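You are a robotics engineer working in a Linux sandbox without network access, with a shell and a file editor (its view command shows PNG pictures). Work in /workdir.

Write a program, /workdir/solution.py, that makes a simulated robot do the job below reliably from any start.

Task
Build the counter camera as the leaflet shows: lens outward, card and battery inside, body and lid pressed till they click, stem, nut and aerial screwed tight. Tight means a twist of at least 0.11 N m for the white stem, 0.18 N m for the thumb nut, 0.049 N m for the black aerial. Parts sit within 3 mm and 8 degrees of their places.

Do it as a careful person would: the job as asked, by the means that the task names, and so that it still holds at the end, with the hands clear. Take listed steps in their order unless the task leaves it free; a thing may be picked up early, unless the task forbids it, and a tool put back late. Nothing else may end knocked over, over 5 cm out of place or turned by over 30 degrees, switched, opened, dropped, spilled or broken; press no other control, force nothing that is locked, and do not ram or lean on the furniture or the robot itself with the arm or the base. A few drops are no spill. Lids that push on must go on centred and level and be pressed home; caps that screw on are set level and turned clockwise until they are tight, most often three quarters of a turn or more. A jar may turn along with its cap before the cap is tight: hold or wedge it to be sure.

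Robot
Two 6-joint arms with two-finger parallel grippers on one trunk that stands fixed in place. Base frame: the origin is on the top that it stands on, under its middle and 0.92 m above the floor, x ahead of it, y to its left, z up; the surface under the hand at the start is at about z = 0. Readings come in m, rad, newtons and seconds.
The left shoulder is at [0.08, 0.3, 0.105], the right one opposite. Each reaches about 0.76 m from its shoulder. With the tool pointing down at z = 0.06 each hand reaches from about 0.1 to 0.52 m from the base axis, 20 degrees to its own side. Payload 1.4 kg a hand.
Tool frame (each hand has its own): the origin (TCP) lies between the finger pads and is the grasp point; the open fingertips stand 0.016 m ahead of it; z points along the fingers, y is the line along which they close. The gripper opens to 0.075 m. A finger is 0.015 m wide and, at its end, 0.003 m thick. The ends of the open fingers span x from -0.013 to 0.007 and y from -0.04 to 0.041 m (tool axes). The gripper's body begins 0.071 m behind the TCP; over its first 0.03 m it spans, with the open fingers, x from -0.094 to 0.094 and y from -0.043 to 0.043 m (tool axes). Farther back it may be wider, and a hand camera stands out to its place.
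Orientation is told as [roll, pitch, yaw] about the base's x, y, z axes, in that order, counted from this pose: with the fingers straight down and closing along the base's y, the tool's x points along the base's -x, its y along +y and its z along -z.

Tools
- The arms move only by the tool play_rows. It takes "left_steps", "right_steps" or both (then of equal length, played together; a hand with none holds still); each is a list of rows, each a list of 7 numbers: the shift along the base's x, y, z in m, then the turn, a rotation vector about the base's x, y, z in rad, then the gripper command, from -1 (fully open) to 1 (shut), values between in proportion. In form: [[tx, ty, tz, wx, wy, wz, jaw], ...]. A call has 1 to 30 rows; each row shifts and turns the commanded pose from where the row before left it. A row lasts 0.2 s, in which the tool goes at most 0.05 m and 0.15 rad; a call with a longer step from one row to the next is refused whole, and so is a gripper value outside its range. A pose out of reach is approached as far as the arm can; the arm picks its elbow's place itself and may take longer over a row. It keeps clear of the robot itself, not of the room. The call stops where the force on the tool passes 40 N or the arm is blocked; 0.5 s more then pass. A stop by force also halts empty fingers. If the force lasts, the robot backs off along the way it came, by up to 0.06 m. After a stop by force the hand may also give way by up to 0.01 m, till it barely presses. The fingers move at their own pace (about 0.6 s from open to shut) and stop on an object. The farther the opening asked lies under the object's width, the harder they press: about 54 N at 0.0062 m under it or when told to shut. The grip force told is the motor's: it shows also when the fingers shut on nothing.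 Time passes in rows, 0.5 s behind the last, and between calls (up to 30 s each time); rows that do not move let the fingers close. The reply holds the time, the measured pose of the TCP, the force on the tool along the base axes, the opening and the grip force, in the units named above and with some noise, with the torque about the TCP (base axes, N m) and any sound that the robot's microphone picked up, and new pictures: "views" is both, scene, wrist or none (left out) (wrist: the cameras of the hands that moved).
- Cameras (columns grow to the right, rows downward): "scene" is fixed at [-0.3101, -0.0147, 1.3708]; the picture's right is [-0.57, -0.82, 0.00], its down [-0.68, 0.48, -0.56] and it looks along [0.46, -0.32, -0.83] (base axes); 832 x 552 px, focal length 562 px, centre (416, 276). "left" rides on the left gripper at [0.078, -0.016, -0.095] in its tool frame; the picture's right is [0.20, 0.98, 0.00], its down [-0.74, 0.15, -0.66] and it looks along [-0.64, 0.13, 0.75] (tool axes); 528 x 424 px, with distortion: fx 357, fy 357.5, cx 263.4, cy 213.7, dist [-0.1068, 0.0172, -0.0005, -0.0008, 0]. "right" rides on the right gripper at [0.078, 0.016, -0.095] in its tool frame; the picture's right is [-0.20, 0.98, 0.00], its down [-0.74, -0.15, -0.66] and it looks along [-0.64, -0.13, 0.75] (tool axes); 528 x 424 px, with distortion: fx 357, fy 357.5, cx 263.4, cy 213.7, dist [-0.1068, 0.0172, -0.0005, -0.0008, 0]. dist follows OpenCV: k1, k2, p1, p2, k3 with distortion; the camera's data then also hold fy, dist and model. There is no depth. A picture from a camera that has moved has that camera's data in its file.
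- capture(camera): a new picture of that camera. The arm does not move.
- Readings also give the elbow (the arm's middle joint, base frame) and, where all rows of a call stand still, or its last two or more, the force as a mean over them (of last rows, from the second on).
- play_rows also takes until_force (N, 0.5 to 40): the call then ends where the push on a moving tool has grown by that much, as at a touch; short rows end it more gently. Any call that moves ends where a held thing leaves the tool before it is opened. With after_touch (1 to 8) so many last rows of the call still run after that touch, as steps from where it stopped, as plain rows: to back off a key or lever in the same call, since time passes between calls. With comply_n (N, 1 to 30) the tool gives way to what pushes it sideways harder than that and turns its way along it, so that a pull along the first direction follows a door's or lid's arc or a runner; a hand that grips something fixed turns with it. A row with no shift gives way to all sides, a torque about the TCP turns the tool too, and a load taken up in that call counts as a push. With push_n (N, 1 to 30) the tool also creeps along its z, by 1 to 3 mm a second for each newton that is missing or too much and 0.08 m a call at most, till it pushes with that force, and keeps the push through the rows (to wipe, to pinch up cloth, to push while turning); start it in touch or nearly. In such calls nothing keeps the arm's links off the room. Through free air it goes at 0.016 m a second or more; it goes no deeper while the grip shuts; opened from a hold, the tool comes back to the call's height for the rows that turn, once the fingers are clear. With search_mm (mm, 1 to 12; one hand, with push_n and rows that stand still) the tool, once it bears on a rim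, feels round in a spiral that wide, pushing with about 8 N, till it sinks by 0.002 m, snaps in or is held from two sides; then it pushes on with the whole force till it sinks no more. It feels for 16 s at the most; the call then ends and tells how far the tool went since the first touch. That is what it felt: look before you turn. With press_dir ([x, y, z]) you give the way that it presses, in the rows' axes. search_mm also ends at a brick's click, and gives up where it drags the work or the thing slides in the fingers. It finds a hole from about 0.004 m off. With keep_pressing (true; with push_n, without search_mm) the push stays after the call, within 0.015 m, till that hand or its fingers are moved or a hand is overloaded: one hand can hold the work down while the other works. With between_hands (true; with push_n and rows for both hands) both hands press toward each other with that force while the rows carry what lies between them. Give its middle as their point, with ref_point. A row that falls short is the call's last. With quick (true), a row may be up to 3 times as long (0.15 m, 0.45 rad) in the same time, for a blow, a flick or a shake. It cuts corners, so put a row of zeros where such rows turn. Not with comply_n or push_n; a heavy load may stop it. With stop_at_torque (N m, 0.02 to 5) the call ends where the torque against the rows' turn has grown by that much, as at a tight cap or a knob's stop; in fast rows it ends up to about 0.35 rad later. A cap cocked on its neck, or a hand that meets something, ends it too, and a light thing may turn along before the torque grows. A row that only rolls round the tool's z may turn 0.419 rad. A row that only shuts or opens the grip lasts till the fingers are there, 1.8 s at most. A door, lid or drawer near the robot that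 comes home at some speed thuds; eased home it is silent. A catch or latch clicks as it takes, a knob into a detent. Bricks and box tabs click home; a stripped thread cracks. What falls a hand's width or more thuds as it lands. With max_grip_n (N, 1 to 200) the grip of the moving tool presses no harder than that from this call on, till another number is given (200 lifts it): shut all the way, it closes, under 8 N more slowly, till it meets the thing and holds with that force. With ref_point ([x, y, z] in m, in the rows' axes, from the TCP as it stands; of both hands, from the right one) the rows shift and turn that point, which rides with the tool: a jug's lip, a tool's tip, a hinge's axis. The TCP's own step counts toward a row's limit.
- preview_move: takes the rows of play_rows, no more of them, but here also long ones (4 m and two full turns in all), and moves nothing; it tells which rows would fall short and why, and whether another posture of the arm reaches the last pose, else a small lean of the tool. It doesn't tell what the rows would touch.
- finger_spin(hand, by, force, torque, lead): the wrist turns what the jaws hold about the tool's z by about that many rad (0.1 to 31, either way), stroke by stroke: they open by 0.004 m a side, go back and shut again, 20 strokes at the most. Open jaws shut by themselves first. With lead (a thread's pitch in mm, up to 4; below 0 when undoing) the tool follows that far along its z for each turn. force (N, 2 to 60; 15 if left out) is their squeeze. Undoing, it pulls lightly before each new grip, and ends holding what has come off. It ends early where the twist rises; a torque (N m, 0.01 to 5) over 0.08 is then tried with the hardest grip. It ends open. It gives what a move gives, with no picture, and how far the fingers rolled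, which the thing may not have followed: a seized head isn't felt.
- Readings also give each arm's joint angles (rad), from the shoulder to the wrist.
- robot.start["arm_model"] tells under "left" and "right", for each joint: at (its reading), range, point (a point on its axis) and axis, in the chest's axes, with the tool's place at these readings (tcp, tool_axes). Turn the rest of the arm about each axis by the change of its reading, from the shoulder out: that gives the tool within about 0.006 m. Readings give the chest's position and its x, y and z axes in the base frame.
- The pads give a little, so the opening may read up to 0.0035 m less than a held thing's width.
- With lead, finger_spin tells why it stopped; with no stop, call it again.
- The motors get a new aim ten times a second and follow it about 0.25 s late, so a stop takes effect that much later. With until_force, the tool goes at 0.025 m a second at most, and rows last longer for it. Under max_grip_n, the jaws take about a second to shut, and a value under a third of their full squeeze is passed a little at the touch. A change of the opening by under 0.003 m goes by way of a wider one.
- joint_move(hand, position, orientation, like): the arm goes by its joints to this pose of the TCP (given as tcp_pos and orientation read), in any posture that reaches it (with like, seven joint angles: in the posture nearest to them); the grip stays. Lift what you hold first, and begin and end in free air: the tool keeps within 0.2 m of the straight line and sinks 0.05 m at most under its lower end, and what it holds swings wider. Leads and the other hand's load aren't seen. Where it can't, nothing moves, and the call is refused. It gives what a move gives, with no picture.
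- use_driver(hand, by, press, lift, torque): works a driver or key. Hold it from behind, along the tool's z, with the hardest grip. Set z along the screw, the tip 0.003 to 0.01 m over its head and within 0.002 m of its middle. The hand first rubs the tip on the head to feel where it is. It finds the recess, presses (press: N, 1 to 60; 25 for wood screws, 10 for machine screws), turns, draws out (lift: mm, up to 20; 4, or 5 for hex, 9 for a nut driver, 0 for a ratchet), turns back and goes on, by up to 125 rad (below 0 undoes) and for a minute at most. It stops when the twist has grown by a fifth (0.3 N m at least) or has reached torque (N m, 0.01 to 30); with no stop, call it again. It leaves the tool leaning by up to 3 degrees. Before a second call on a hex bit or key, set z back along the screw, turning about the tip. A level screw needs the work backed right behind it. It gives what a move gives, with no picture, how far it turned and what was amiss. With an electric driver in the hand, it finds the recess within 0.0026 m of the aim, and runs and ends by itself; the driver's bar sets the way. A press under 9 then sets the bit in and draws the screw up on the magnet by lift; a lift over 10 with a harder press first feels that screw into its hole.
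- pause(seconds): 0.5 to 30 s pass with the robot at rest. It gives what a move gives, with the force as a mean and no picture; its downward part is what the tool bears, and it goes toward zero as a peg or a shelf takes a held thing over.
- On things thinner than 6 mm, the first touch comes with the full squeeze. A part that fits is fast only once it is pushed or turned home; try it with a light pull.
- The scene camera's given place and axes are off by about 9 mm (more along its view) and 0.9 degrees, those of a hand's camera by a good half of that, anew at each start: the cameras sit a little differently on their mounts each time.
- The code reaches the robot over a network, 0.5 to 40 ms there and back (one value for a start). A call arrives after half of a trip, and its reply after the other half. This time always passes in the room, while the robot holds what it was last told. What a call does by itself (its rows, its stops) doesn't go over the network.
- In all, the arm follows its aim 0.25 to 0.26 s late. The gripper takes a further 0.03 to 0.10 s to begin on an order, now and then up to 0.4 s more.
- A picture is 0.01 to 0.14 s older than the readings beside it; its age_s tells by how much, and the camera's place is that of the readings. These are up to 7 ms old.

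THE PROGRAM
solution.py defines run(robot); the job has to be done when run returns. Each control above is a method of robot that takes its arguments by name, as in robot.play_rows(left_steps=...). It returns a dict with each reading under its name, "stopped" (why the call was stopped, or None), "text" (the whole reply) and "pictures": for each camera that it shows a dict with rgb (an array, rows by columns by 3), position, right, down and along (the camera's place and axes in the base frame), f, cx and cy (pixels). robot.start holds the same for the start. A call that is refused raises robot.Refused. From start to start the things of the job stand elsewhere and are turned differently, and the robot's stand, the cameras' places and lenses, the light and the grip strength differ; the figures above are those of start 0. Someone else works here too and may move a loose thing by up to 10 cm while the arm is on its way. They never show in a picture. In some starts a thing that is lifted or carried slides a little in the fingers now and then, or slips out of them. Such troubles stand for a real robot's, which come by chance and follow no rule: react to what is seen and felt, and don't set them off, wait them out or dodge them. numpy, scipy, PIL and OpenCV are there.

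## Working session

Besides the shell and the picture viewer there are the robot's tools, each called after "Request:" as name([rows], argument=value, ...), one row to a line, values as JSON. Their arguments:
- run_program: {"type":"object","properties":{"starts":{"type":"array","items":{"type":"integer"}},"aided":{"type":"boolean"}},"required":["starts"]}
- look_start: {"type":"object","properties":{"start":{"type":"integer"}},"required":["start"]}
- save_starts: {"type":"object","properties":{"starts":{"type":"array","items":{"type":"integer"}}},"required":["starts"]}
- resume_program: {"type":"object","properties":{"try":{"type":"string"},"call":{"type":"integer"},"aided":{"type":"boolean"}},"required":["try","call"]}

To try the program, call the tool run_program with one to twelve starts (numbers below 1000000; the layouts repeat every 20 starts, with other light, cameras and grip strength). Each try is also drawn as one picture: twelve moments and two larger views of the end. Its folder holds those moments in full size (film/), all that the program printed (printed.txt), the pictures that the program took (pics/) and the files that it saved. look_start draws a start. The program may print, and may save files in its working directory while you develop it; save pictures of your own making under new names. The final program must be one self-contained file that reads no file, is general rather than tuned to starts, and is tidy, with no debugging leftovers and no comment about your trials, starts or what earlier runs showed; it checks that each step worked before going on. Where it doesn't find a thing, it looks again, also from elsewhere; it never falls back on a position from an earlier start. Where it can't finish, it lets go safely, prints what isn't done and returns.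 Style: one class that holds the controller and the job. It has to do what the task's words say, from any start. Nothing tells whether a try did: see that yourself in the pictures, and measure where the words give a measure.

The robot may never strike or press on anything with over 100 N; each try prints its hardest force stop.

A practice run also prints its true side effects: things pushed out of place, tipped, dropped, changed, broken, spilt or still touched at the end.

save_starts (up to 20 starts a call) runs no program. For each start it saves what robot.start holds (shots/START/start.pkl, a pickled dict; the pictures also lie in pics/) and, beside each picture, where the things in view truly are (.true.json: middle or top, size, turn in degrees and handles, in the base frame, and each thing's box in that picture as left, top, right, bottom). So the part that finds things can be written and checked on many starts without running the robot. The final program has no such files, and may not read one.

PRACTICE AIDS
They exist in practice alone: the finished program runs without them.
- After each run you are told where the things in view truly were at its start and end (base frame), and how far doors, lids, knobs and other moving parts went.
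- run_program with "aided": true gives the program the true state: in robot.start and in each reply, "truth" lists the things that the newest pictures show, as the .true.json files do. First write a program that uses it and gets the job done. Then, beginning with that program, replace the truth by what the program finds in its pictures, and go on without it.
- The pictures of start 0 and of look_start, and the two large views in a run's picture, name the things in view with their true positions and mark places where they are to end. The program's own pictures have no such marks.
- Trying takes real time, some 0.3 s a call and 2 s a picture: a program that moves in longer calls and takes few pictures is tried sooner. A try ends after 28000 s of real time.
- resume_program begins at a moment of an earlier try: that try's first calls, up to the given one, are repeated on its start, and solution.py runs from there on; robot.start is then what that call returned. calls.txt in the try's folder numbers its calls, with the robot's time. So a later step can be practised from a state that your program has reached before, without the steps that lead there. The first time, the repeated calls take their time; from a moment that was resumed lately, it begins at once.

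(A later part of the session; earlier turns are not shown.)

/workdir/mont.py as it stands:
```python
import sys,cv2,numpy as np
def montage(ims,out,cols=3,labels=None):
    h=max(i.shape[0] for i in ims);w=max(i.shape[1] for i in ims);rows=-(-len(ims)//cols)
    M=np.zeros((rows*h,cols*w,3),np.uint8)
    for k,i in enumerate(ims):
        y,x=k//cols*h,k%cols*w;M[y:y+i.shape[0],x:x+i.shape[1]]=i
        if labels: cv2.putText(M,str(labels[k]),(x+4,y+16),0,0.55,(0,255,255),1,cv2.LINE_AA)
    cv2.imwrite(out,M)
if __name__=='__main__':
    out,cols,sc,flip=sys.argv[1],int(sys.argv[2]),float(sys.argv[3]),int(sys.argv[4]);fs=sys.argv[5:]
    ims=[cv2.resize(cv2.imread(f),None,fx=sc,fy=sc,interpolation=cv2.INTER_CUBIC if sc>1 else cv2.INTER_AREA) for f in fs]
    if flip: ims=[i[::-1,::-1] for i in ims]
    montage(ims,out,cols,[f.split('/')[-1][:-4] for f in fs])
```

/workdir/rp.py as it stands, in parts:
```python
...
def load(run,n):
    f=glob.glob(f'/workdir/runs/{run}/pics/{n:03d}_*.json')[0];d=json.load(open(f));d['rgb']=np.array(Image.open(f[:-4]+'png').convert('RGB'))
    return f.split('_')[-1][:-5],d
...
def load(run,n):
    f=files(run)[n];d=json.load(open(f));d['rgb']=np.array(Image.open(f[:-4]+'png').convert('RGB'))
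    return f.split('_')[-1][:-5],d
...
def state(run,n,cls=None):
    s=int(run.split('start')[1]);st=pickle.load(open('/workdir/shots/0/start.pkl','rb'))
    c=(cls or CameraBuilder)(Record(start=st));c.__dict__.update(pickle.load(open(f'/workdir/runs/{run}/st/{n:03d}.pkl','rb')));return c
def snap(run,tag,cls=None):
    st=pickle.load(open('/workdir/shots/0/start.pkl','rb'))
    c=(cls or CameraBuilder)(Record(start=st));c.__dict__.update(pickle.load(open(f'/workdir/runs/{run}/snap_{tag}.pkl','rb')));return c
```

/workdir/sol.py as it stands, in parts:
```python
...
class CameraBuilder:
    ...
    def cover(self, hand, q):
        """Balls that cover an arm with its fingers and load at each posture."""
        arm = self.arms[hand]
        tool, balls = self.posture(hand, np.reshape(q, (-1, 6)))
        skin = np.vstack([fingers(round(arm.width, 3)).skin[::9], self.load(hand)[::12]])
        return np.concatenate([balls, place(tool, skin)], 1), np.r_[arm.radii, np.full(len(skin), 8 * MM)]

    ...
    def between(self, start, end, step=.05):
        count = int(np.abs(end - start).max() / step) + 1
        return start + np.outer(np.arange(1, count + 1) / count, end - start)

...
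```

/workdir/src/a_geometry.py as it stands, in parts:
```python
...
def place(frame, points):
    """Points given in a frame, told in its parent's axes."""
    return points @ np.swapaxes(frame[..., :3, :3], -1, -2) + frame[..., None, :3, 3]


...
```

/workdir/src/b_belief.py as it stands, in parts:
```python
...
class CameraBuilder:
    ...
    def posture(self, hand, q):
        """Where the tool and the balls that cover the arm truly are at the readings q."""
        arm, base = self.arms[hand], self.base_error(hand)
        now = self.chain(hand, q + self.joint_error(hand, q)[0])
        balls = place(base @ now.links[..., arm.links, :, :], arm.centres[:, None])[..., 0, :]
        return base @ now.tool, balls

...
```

```bash
cd /workdir; grep -v "look\|paus" runs/024_start43/log.txt | cut -c1-120 | head -70; python3 - <<'E'
import pickle,numpy as np
np.set_printoptions(linewidth=200,suppress=True,precision=2)
D=pickle.load(open('runs/024_start43/D.pkl','rb'))
for d,t,w,q,J in D:print((d*1e3).round(0),t,w[:3].round(1))
d=np.array([x[0] for x in D]);t=np.array([x[1] for x in D])
for j in range(6):
    A=np.c_[d[:,j],np.ones(len(d))];c=np.linalg.lstsq(A,-t[:,j],rcond=None)[0];print(j,c,np.std(A@c+t[:,j]))
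E
```

```text
#846 t1163 play l n6 [234.1  50.5 259.7] F[-2.  1. -3.] M-0.04 w0.0 g0  
#847 t1166 play l n11 [335.6 369.4 249. ] F[ 0. -0. -0.] M0.03 w0.0 g0  
#848 t1169 play r n13 [ 333.4 -366.3  238. ] F[-1.  0. -3.] M-0.01 w74.7 g0  
left (array([ 0.8,  0.3,  2. ,  0.4,  1.6, -0. ]), array(1.1)) (array([-0.]), array([-0.]))
#849 t1173 play l n16 [334.7   6.2  40.4] F[1. 1. 0.] M-0.23 w0.0 g0  
#851 t1176 play l n3 [335.2  -3.1  19.8] F[-0.  0.  1.] M0.03 w0.0 g0  heard: snap
HEARD 851 ['snap'] 2
#853 t1180 play l n3 [345.5 -15.5  14.5] F[ 1. -1.  3.] M-0.02 w0.0 g0 {'until_force': 4} the left wrist leant on someth
#854 t1181 play l n4 [344.8 -15.2  15.8] F[ 1. -0.  0.] M0.02 w0.0 g0  the left wrist leant on something, up to 7 N
#855 t1182 join l n0 [344.8 -15.1  15.7] F[0. 0. 0.] M0.02 w0.0 g0  
#856 t1182 play l n1 [346.2 -16.2  15.8] F[ 1. -1.  1.] M0.01 w0.0 g0  
#858 t1185 play l n1 [346.4 -16.4  16. ] F[-1.  0.  0.] M0.01 w0.0 g0  
#860 t1188 play l n2 [346.5 -16.2  15. ] F[ 1. -1.  2.] M0.02 w0.0 g0  
#862 t1191 play l n2 [343.4 -13.3   6.6] F[-1.  0.  1.] M0.03 w0.0 g0  the left wrist leant on something, up to 6 N | st
#864 t1194 play l n4 [343.3 -11.8   4.9] F[-3.  2. 11.] M0.01 w0.0 g0  stops so far: 1, the hardest at 40 N
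#866 t1198 play l n2 [342.8 -11.9   4.7] F[-4.  4. 13.] M0.04 w0.0 g0  stops so far: 1, the hardest at 40 N
#868 t1200 play l n2 [343.1 -11.2   4.2] F[-3.  2. 17.] M0.10 w0.0 g0  stops so far: 1, the hardest at 40 N
#870 t1204 play l n5 [343.6 -12.1   5.5] F[-2.  3.  6.] M0.01 w0.0 g0  stops so far: 1, the hardest at 40 N
#872 t1208 play l n4 [344.  -14.2   9.5] F[-2.  1. -2.] M0.01 w0.0 g0  stops so far: 1, the hardest at 40 N
#874 t1211 play l n5 [342.7 -10.2  47.2] F[ 1.  0. -4.] M-0.13 w0.0 g0  heard: pop | stops so far: 1, the hardest at 40 
HEARD 874 ['pop'] 1
#875 t1212 play l n2 [344.2 -10.8  64.9] F[ 1.  0. -2.] M-0.15 w0.0 g0  stops so far: 1, the hardest at 40 N
#876 t1217 play l n17 [336.8 370.6 247.9] F[-0. -0. -0.] M-0.04 w0.0 g0  heard: thud | stops so far: 1, the hardest at 4
HEARD 876 ['thud'] 1
#877 t1217 join l n0 [336.3 371.  247.7] F[ 1. -0.  1.] M-0.03 w0.0 g0  stops so far: 1, the hardest at 40 N
right (array([ 0.8,  0.3,  2.1,  0.1,  1.5, -0.1]), array(1.)) (array([-0.]), array([0.]))
#878 t1222 play r n17 [380.1  21.7  63.6] F[4. 2. 4.] M-0.01 w74.4 g0  stops so far: 1, the hardest at 40 N
#879 t1226 play r n1 [370.9  21.5  52. ] F[ 0. -0.  3.] M0.01 w0.0 g39  stops so far: 1, the hardest at 40 N
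#881 t1229 play r n3 [379.5  29.8  41.7] F[0. 1. 6.] M-0.07 w0.0 g40  heard: pop | stops so far: 1, the hardest at 40 N
HEARD 881 ['pop'] 0
#883 t1232 play r n3 [385.1  34.6  42.6] F[-1.  1. -0.] M-0.01 w0.0 g40 {'until_force': 4} stops so far: 1, the hardest 
#884 t1233 play r n1 [383.6  33.2  42.6] F[ 0. -0.  0.] M-0.02 w0.0 g39  stops so far: 1, the hardest at 40 N
#885 t1233 join r n0 [385.5  34.1  44.4] F[-1. -1. -1.] M-0.03 w0.0 g39  stops so far: 1, the hardest at 40 N
#886 t1234 play r n1 [386.3  34.7  44. ] F[ 0. -0.  1.] M0.01 w0.0 g39  stops so far: 1, the hardest at 40 N
#888 t1237 play r n1 [386.5  34.7  44. ] F[-2. -1. -0.] M-0.01 w0.0 g40  stops so far: 1, the hardest at 40 N
#890 t1240 play r n2 [384.5  33.3  37.3] F[1. 1. 3.] M0.04 w0.0 g40  stops so far: 1, the hardest at 40 N
#892 t1243 play r n2 [387.2  32.1  34.8] F[ 1. -0.  4.] M0.08 w0.0 g39  stops so far: 1, the hardest at 40 N
#894 t1246 play r n2 [386.4  29.6  28.2] F[ 1. -0.  9.] M0.03 w0.0 g39  stops so far: 1, the hardest at 40 N
#896 t1249 play r n2 [386.7  30.5  27.4] F[ 1. -0. 11.] M0.08 w0.0 g39  stops so far: 1, the hardest at 40 N
#898 t1252 play r n2 [386.3  31.3  26.3] F[ 0. -1. 13.] M0.05 w0.0 g40  stops so far: 1, the hardest at 40 N
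#900 t1255 play r n5 [386.9  31.6  28.4] F[ 0. -2.  3.] M0.07 w0.0 g39  stops so far: 1, the hardest at 40 N
#902 t1258 play r n4 [387.3  33.3  40.8] F[ 2.  2. -0.] M0.04 w0.0 g39  stops so far: 1, the hardest at 40 N
#904 t1262 play r n5 [386.3  33.1  85.8] F[ 2.  2. -2.] M0.04 w0.0 g40  stops so far: 1, the hardest at 40 N
#905 t1263 play r n1 [387.1  33.5  90.5] F[ 0.  0. -1.] M-0.03 w0.0 g40  stops so far: 1, the hardest at 40 N
#906 t1267 play r n18 [ 333.6 -366.7  235.1] F[-1.  2. -4.] M0.04 w0.0 g40  stops so far: 1, the hardest at 40 N
left (array([ 0.6,  0.7,  1.3,  0.9,  1.6, -0.1]), array(0.7)) (array([-0.]), array([0.]))
#907 t1271 play l n15 [449.2  24.   35.5] F[-1.  1.  0.] M0.04 w0.0 g0  stops so far: 1, the hardest at 40 N
#909 t1274 play l n3 [450.3  22.1  12.4] F[ 0. -0. -0.] M0.02 w0.0 g0  stops so far: 1, the hardest at 40 N
#911 t1277 play l n3 [449.7  22.6   5.2] F[-0.  0.  0.] M0.01 w0.0 g0 {'until_force': 4} stops so far: 1, the hardest at
#912 t1278 play l n1 [449.2  22.5   5.6] F[-1.  1. -0.] M0.02 w0.0 g0  stops so far: 1, the hardest at 40 N
#913 t1279 join l n0 [449.8  23.3   6.5] F[-1.  1. -1.] M0.06 w0.0 g0  stops so far: 1, the hardest at 40 N
#914 t1280 play l n1 [450.3  22.8   4.7] F[ 0. -1.  1.] M0.00 w0.0 g0  stops so far: 1, the hardest at 40 N
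#916 t1282 play l n1 [450.2  22.7   4.8] F[-0. -1.  0.] M0.02 w0.0 g0  stops so far: 1, the hardest at 40 N
#918 t1285 play l n2 [449.6  23.1   4. ] F[ 2. -2.  4.] M0.00 w0.0 g0  stops so far: 1, the hardest at 40 N
#920 t1288 play l n2 [449.4  23.4   2.9] F[-4.  1.  7.] M-0.01 w0.0 g0  stops so far: 1, the hardest at 40 N
#922 t1291 play l n2 [448.7  23.    2.9] F[-0. -0. 13.] M0.05 w0.0 g0  stops so far: 1, the hardest at 40 N
#924 t1294 play l n2 [448.9  24.    2.6] F[-0. -0. 15.] M-0.01 w0.0 g0  stops so far: 1, the hardest at 40 N
#926 t1297 play l n2 [448.8  23.8   1.9] F[-2.  2. 18.] M-0.04 w0.0 g0  stops so far: 1, the hardest at 40 N
#928 t1301 play l n5 [449.2  23.1   3.1] F[-4.  3.  6.] M0.01 w0.0 g0  stops so far: 1, the hardest at 40 N
#930 t1304 play l n4 [449.6  22.8   4.6] F[ 1. -1. -0.] M0.02 w0.0 g0  stops so far: 1, the hardest at 40 N
#932 t1308 play l n5 [448.3  23.5  49.9] F[-2.  1. -0.] M0.05 w0.0 g0  stops so far: 1, the hardest at 40 N
#933 t1308 play l n1 [448.7  23.   55.6] F[-2.  1. -1.] M-0.01 w0.0 g0  stops so far: 1, the hardest at 40 N
#934 t1312 play l n15 [337.5 369.9 249.1] F[ 1. -1.  0.] M0.02 w0.0 g0  stops so far: 1, the hardest at 40 N
[ 11.   9.  10. -13.  -5.  11.] [-0.66 -0.63 -0.54 -0.08  0.13 -0.18] [1.6 1.4 1.9]
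[ 0. 14. 19.  1. -4. -4.] [-0.03 -0.45 -0.55 -0.27  0.02 -0.02] [ 0.5 -0.4  0.9]
[ 1.  6.  7. -3. -0. -1.] [-0.09 -0.05 -0.24 -0.16  0.05 -0.03] [ 0.7 -0.4  0. ]
[ 0.  0. -0. -0. -0. -0.] [ 0.11  0.35  0.5   0.28 -0.04  0.  ] [-0.7  0.4 -0.6]
[ 1. 18. 15. 12.  0. -1.] [-0.22 -0.48 -0.49 -0.23  0.09 -0.02] [0.6 0.1 1. ]
[ 0. -0. -0.  0. -0. -0.] [-0.45 -0.16 -0.22 -0.14  0.17 -0.09] [1.1 0.6 0.2]
[ 3. 45. 34. 36.  3.  2.] [ 0.13 -4.12 -2.33 -0.22 -0.06  0.05] [-2.7  2.3 11.3]
[ 1. 62. 42. 48.  2.  2.] [-0.15 -5.47 -3.16 -0.36  0.04 -0.06] [-2.7  3.6 14.9]
[ 3. 77. 52. 58.  4.  4.] [ 0.01 -6.51 -4.26 -0.82  0.01 -0.01] [-2.4  2.5 17.3]
[ 1. 29. 11. 35.  1.  1.] [ 0.15 -2.16 -1.09 -0.06 -0.09  0.03] [-1.9  1.5  5.9]
[  1. -10.  -7.  -1.   3.  -1.] [ 0.06  0.22  0.24  0.08  0.01 -0.02] [-0.3  0.1 -0.6]
[ 5. 16. 17. 37. -2. -5.] [-0.05 -1.09 -0.83 -0.3   0.    0.04] [-0.3 -0.4  2.5]
[10. 30. 34. 59. -3. -4.] [-0.18 -2.12 -1.89 -0.72  0.01  0.01] [ 0.5 -0.1  5.1]
[-0.  7. -0.  3. -0.  0.] [ 0.4   0.    0.01  0.03 -0.15  0.04] [-0.6  0.6  0.1]
[-1.  0.  1. -1. -1. -1.] [ 0.18  0.2   0.18  0.06 -0.06 -0.01] [-0.3  0.2 -0.5]
[ 1. 14. 12. 22. -1. -1.] [-0.15 -0.94 -0.64 -0.18 -0.01  0.01] [-0.1 -0.7  2.4]
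[  1.  30.  22.  59. -13.  -1.] [ 0.05 -1.79 -1.58 -0.61 -0.09  0.02] [0.2 0.2 4.3]
[ 4. 43. 34. 80. -6. -4.] [-0.2  -3.21 -2.73 -0.93 -0.02  0.08] [ 0.5 -0.1  8.2]
[  2.  58.  41. 112.  -8.  -5.] [-0.68 -4.12 -3.34 -1.12  0.11  0.06] [ 0.9 -1.3 10.5]
[  5.  72.  51. 138.   1.  -6.] [-0.12 -4.82 -4.01 -1.4  -0.11  0.11] [ 0.3 -0.2 12.2]
[ 5. 17. 15. 72. -1. -8.] [-0.37 -1.38 -0.98 -0.31  0.03  0.03] [ 0.2 -1.1  3.5]
[ 4. -8. -0.  2.  1. -1.] [-0.45  0.43  0.09 -0.02  0.2  -0.06] [ 1.4  0.1 -1.1]
[  3.  10. -14.   5.   4.  -1.] [ 0.23  0.04  0.35  0.38 -0.07  0.01] [-1.4  0.4  0.2]
[ 5.  7.  0. -2.  4.  3.] [ 0.03 -0.29 -0.09  0.07 -0.01 -0.03] [-0.3  0.2  0.7]
[-0.  1.  6. -5.  1.  1.] [ 0.4   0.02 -0.03 -0.05 -0.12  0.05] [-0.4 -0.8 -0.1]
[-0.  1. -1.  1. -0. -0.] [-0.11 -0.54 -0.26  0.05  0.03  0.02] [-0.1  0.3  1.3]
[-1. 21. 14.  1. -1.  1.] [-0.22 -1.95 -1.35 -0.25  0.09 -0.05] [0.9 0.  4.3]
[-0. 41. 31.  1.  1.  2.] [ 0.1  -3.19 -1.51  0.21 -0.05  0.02] [-1.8  1.   7.3]
[ 0. 69. 35. 11.  2.  2.] [ 0.18 -5.53 -2.96  0.08 -0.07 -0.01] [-1.7  0.8 12.6]
[-1. 87. 43. 16. -1.  1.] [ 0.09 -6.75 -3.85 -0.12  0.01  0.01] [-1.1  0.5 15.3]
[-1. 96. 65.  8.  1.  1.] [ 0.05 -7.65 -3.76  0.45 -0.02  0.  ] [-3.3  2.2 17.7]
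[-0. 40. 33. -1.  1. -0.] [ 0.44 -2.74 -1.02  0.49 -0.14  0.01] [-2.8  0.9  6.6]
[ 0. -2.  4. -6.  3.  0.] [ 0.27  0.25  0.01 -0.11 -0.15  0.06] [ 0.2 -0.9 -0.6]
0 [47.73 -0.05] 0.234189107688116
1 [79.8  -0.16] 0.40167354222441837
2 [70.07 -0.05] 0.47015861638843076
3 [10.16 -0.05] 0.21053455266001062
4 [3.82 0.01] 0.08500214595272822
5 [9.37 0.  ] 0.04146994601113937
```

```bash
cd /workdir; export OMP_NUM_THREADS=1; sed -n '849,855p' runs/021_start42/calls.txt; ls runs/021_start42/film; cat > t1.py <<'E'
from rp import *
a=snap('021_start42','retighten');c=state('021_start42',855);print(a.arms['right'].q,c.arms['right'].q,c.arms['left'].q,a.arms['left'].q)
qe=c.arms['right'].q.copy()
for q in c.between(a.arms['right'].q,qe,.1):
    P,r=c.cover('right',q);O,s=c.cover('left',c.arms['left'].q);D=cdist(P[0],O[0])-r[:,None]-s;i,j=np.unravel_index(D.argmin(),D.shape)
    print(place(c.posture('right',q)[0],PAD[None])[0]*1e3,'%.0f'%(D.min()*1e3),i,j,P[0,i]*1e3,O[0,j]*1e3)
print(c.posture('left',c.arms['left'].q)[1][:12]*1e3)
print(c.posture('right',a.arms['right'].q)[1][:12]*1e3)
E
python3 t1.py; python3 mont.py v/m.png 2 0.8 0 runs/021_start42/ov_85[56].jpg
```

```text
849 1210.3 s play_rows
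850 1211.7 s play_rows
851 1214.9 s play_rows
852 1218.6 s play_rows
853 1222.9 s play_rows
854 1223.7 s joint_move
855 1223.7 s capture
00_0s.png
01_42s.png
02_100s.png
03_145s.png
04_231s.png
05_327s.png
06_506s.png
07_699s.png
08_864s.png
09_1015s.png
10_1256s.png
11_1463s.png
[0.9 0.3 1.1 1.  1.9 0.4] [ 0.3 -0.   2.3  0.1  0.5  0.9] [ 0.6 -0.2  2.   0.6  1.6  0.1] [-0.3 -0.2  1.6  1.2  1.6  0. ]
[382.6  23.6 214.6] 1 74 12 [318.5  61.8 264. ] [331.2  78.6 275.9]
[382.2  26.3 203.6] 3 74 16 [321.2  60.5 259.3] [318.1  86.  262.7]
[381.   28.2 193.8] 2 74 58 [323.3  57.9 255.3] [327.3  64.2 238.8]
[379.   29.2 185.2] 1 74 58 [324.9  54.  251.9] [327.3  64.2 238.8]
[376.1  29.3 177.8] 3 74 58 [325.8  48.7 249.1] [327.3  64.2 238.8]
[372.4  28.4 171.6] 8 74 58 [326.1  42.2 246.8] [327.3  64.2 238.8]
[367.8  26.5 166.5] 15 74 58 [325.6  34.3 245. ] [327.3  64.2 238.8]
[362.3  23.5 162.5] 19 61 49 [361.9  52.3 187.8] [343.8  81.8 187.7]
[355.8  19.4 159.5] 22 61 49 [356.6  46.3 186.8] [343.8  81.8 187.7]
[348.4  14.3 157.4] 25 62 54 [351.9  39.2 191.7] [336.2  68.4 215.4]
[340.    8.1 156.2] 29 62 54 [345.   30.5 191.9] [336.2  68.4 215.4]
[330.5   0.8 155.7] 37 62 54 [337.   20.8 192.6] [336.2  68.4 215.4]
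[320.   -7.5 155.8] 47 62 54 [327.9  10.  193.7] [336.2  68.4 215.4]
[308.4 -16.8 156.4] 59 62 54 [317.8  -1.7 195. ] [336.2  68.4 215.4]
[295.8 -27.  157.5] 74 62 54 [306.5 -14.2 196.5] [336.2  68.4 215.4]
[[ 47.8 304.9 260. ]
 [ 38.2 310.9 311.6]
 [ 28.6 316.9 363.2]
 [ 27.3 317.2 408.1]
 [ 62.  293.  401.8]
 [ 96.6 268.8 395.4]
 [131.2 244.6 389. ]
 [165.8 220.5 382.6]
 [200.4 196.3 376.2]
 [235.  172.1 369.8]
 [308.6 120.9 350. ]
 [267.2 149.8 354.9]]
[[ 100.  -246.5  257.7]
 [ 109.5 -234.   308.1]
 [ 119.  -221.6  358.5]
 [ 108.3 -233.2  400.7]
 [ 135.4 -201.1  408.4]
 [ 162.4 -169.   416.1]
 [ 189.5 -136.9  423.8]
 [ 216.5 -104.7  431.5]
 [ 243.6  -72.6  439.2]
 [ 270.7  -40.5  447. ]
 [ 328.1   26.7  422. ]
 [ 295.6  -11.5  429.8]]
```

View /workdir/v/m.png

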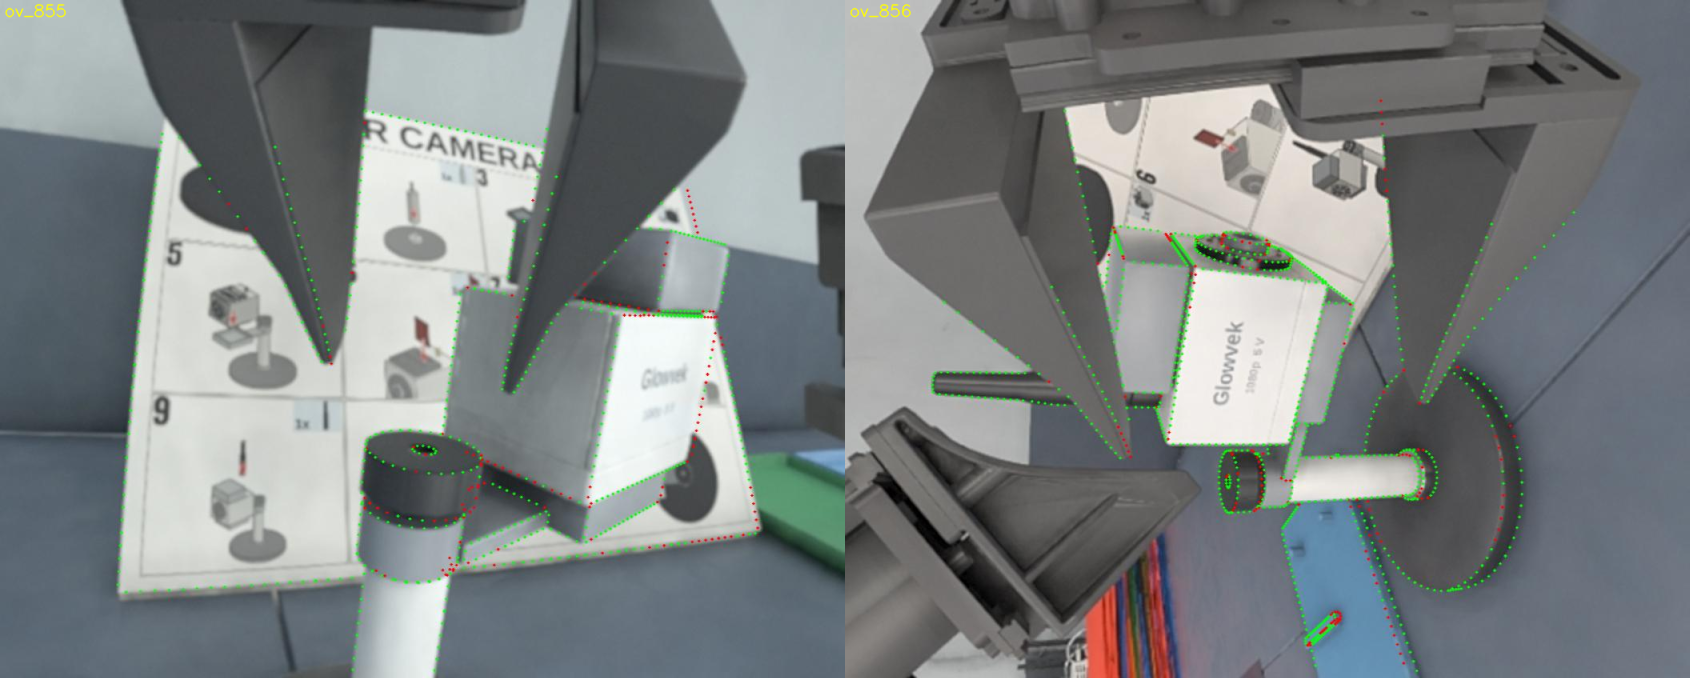

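```bash
cd /workdir; ls; wc -l src/*.py; cat mk.sh; cat patch2.py; cat soldev.py
```

```text
__pycache__
ba.py
ba2.py
col.py
common.py
det.py
det2.py
dev.py
devx.py
exp.py
fake.py
fing.pkl
fing.py
fit_0.pkl
fit_12.pkl
fit_16.pkl
fit_23.pkl
fit_8.pkl
fit_9.pkl
kc.py
kin.py
kj.py
leaf.py
lg.sh
mk.sh
mkv.py
mock.py
models.py
mont.py
p1.py
p2.py
patch1.py
patch2.py
pics
rect.py
rep.sh
replay.py
rp.py
runs
shots
show.py
sol.py
sol_old4.py
soldev.py
solution.py
src
src_old1
src_old2
src_old3
src_old4
start0
state.pkl
sv.py
t1.py
t2.py
t3.py
t4.py
t5.py
t6.py
tab.py
tk.py
v
vis.py
zoom.py
   478 src/a_geometry.py
   408 src/b_belief.py
   193 src/b_find.py
   353 src/c_motion.py
   122 src/d_plan.py
   416 src/e_job.py
  1970 total
cat /workdir/src/[a-z]_*.py > /workdir/sol.py
import re
def sub(f,a,b,n=1):
    s=open('src/'+f).read(); assert s.count(a)>=1,(f,a); open('src/'+f,'w').write(s.replace(a,b) if n==0 else s.replace(a,b,n))
def cut(f,a,b,new):
    s=open('src/'+f).read(); i=s.index(a); j=s.index(b,i) if b else len(s); open('src/'+f,'w').write(s[:i]+new+s[j:])
import sys; sys.path.insert(0,'/workdir')
from devx import *
@guard
def run(robot):
    Dev(robot).build()
```

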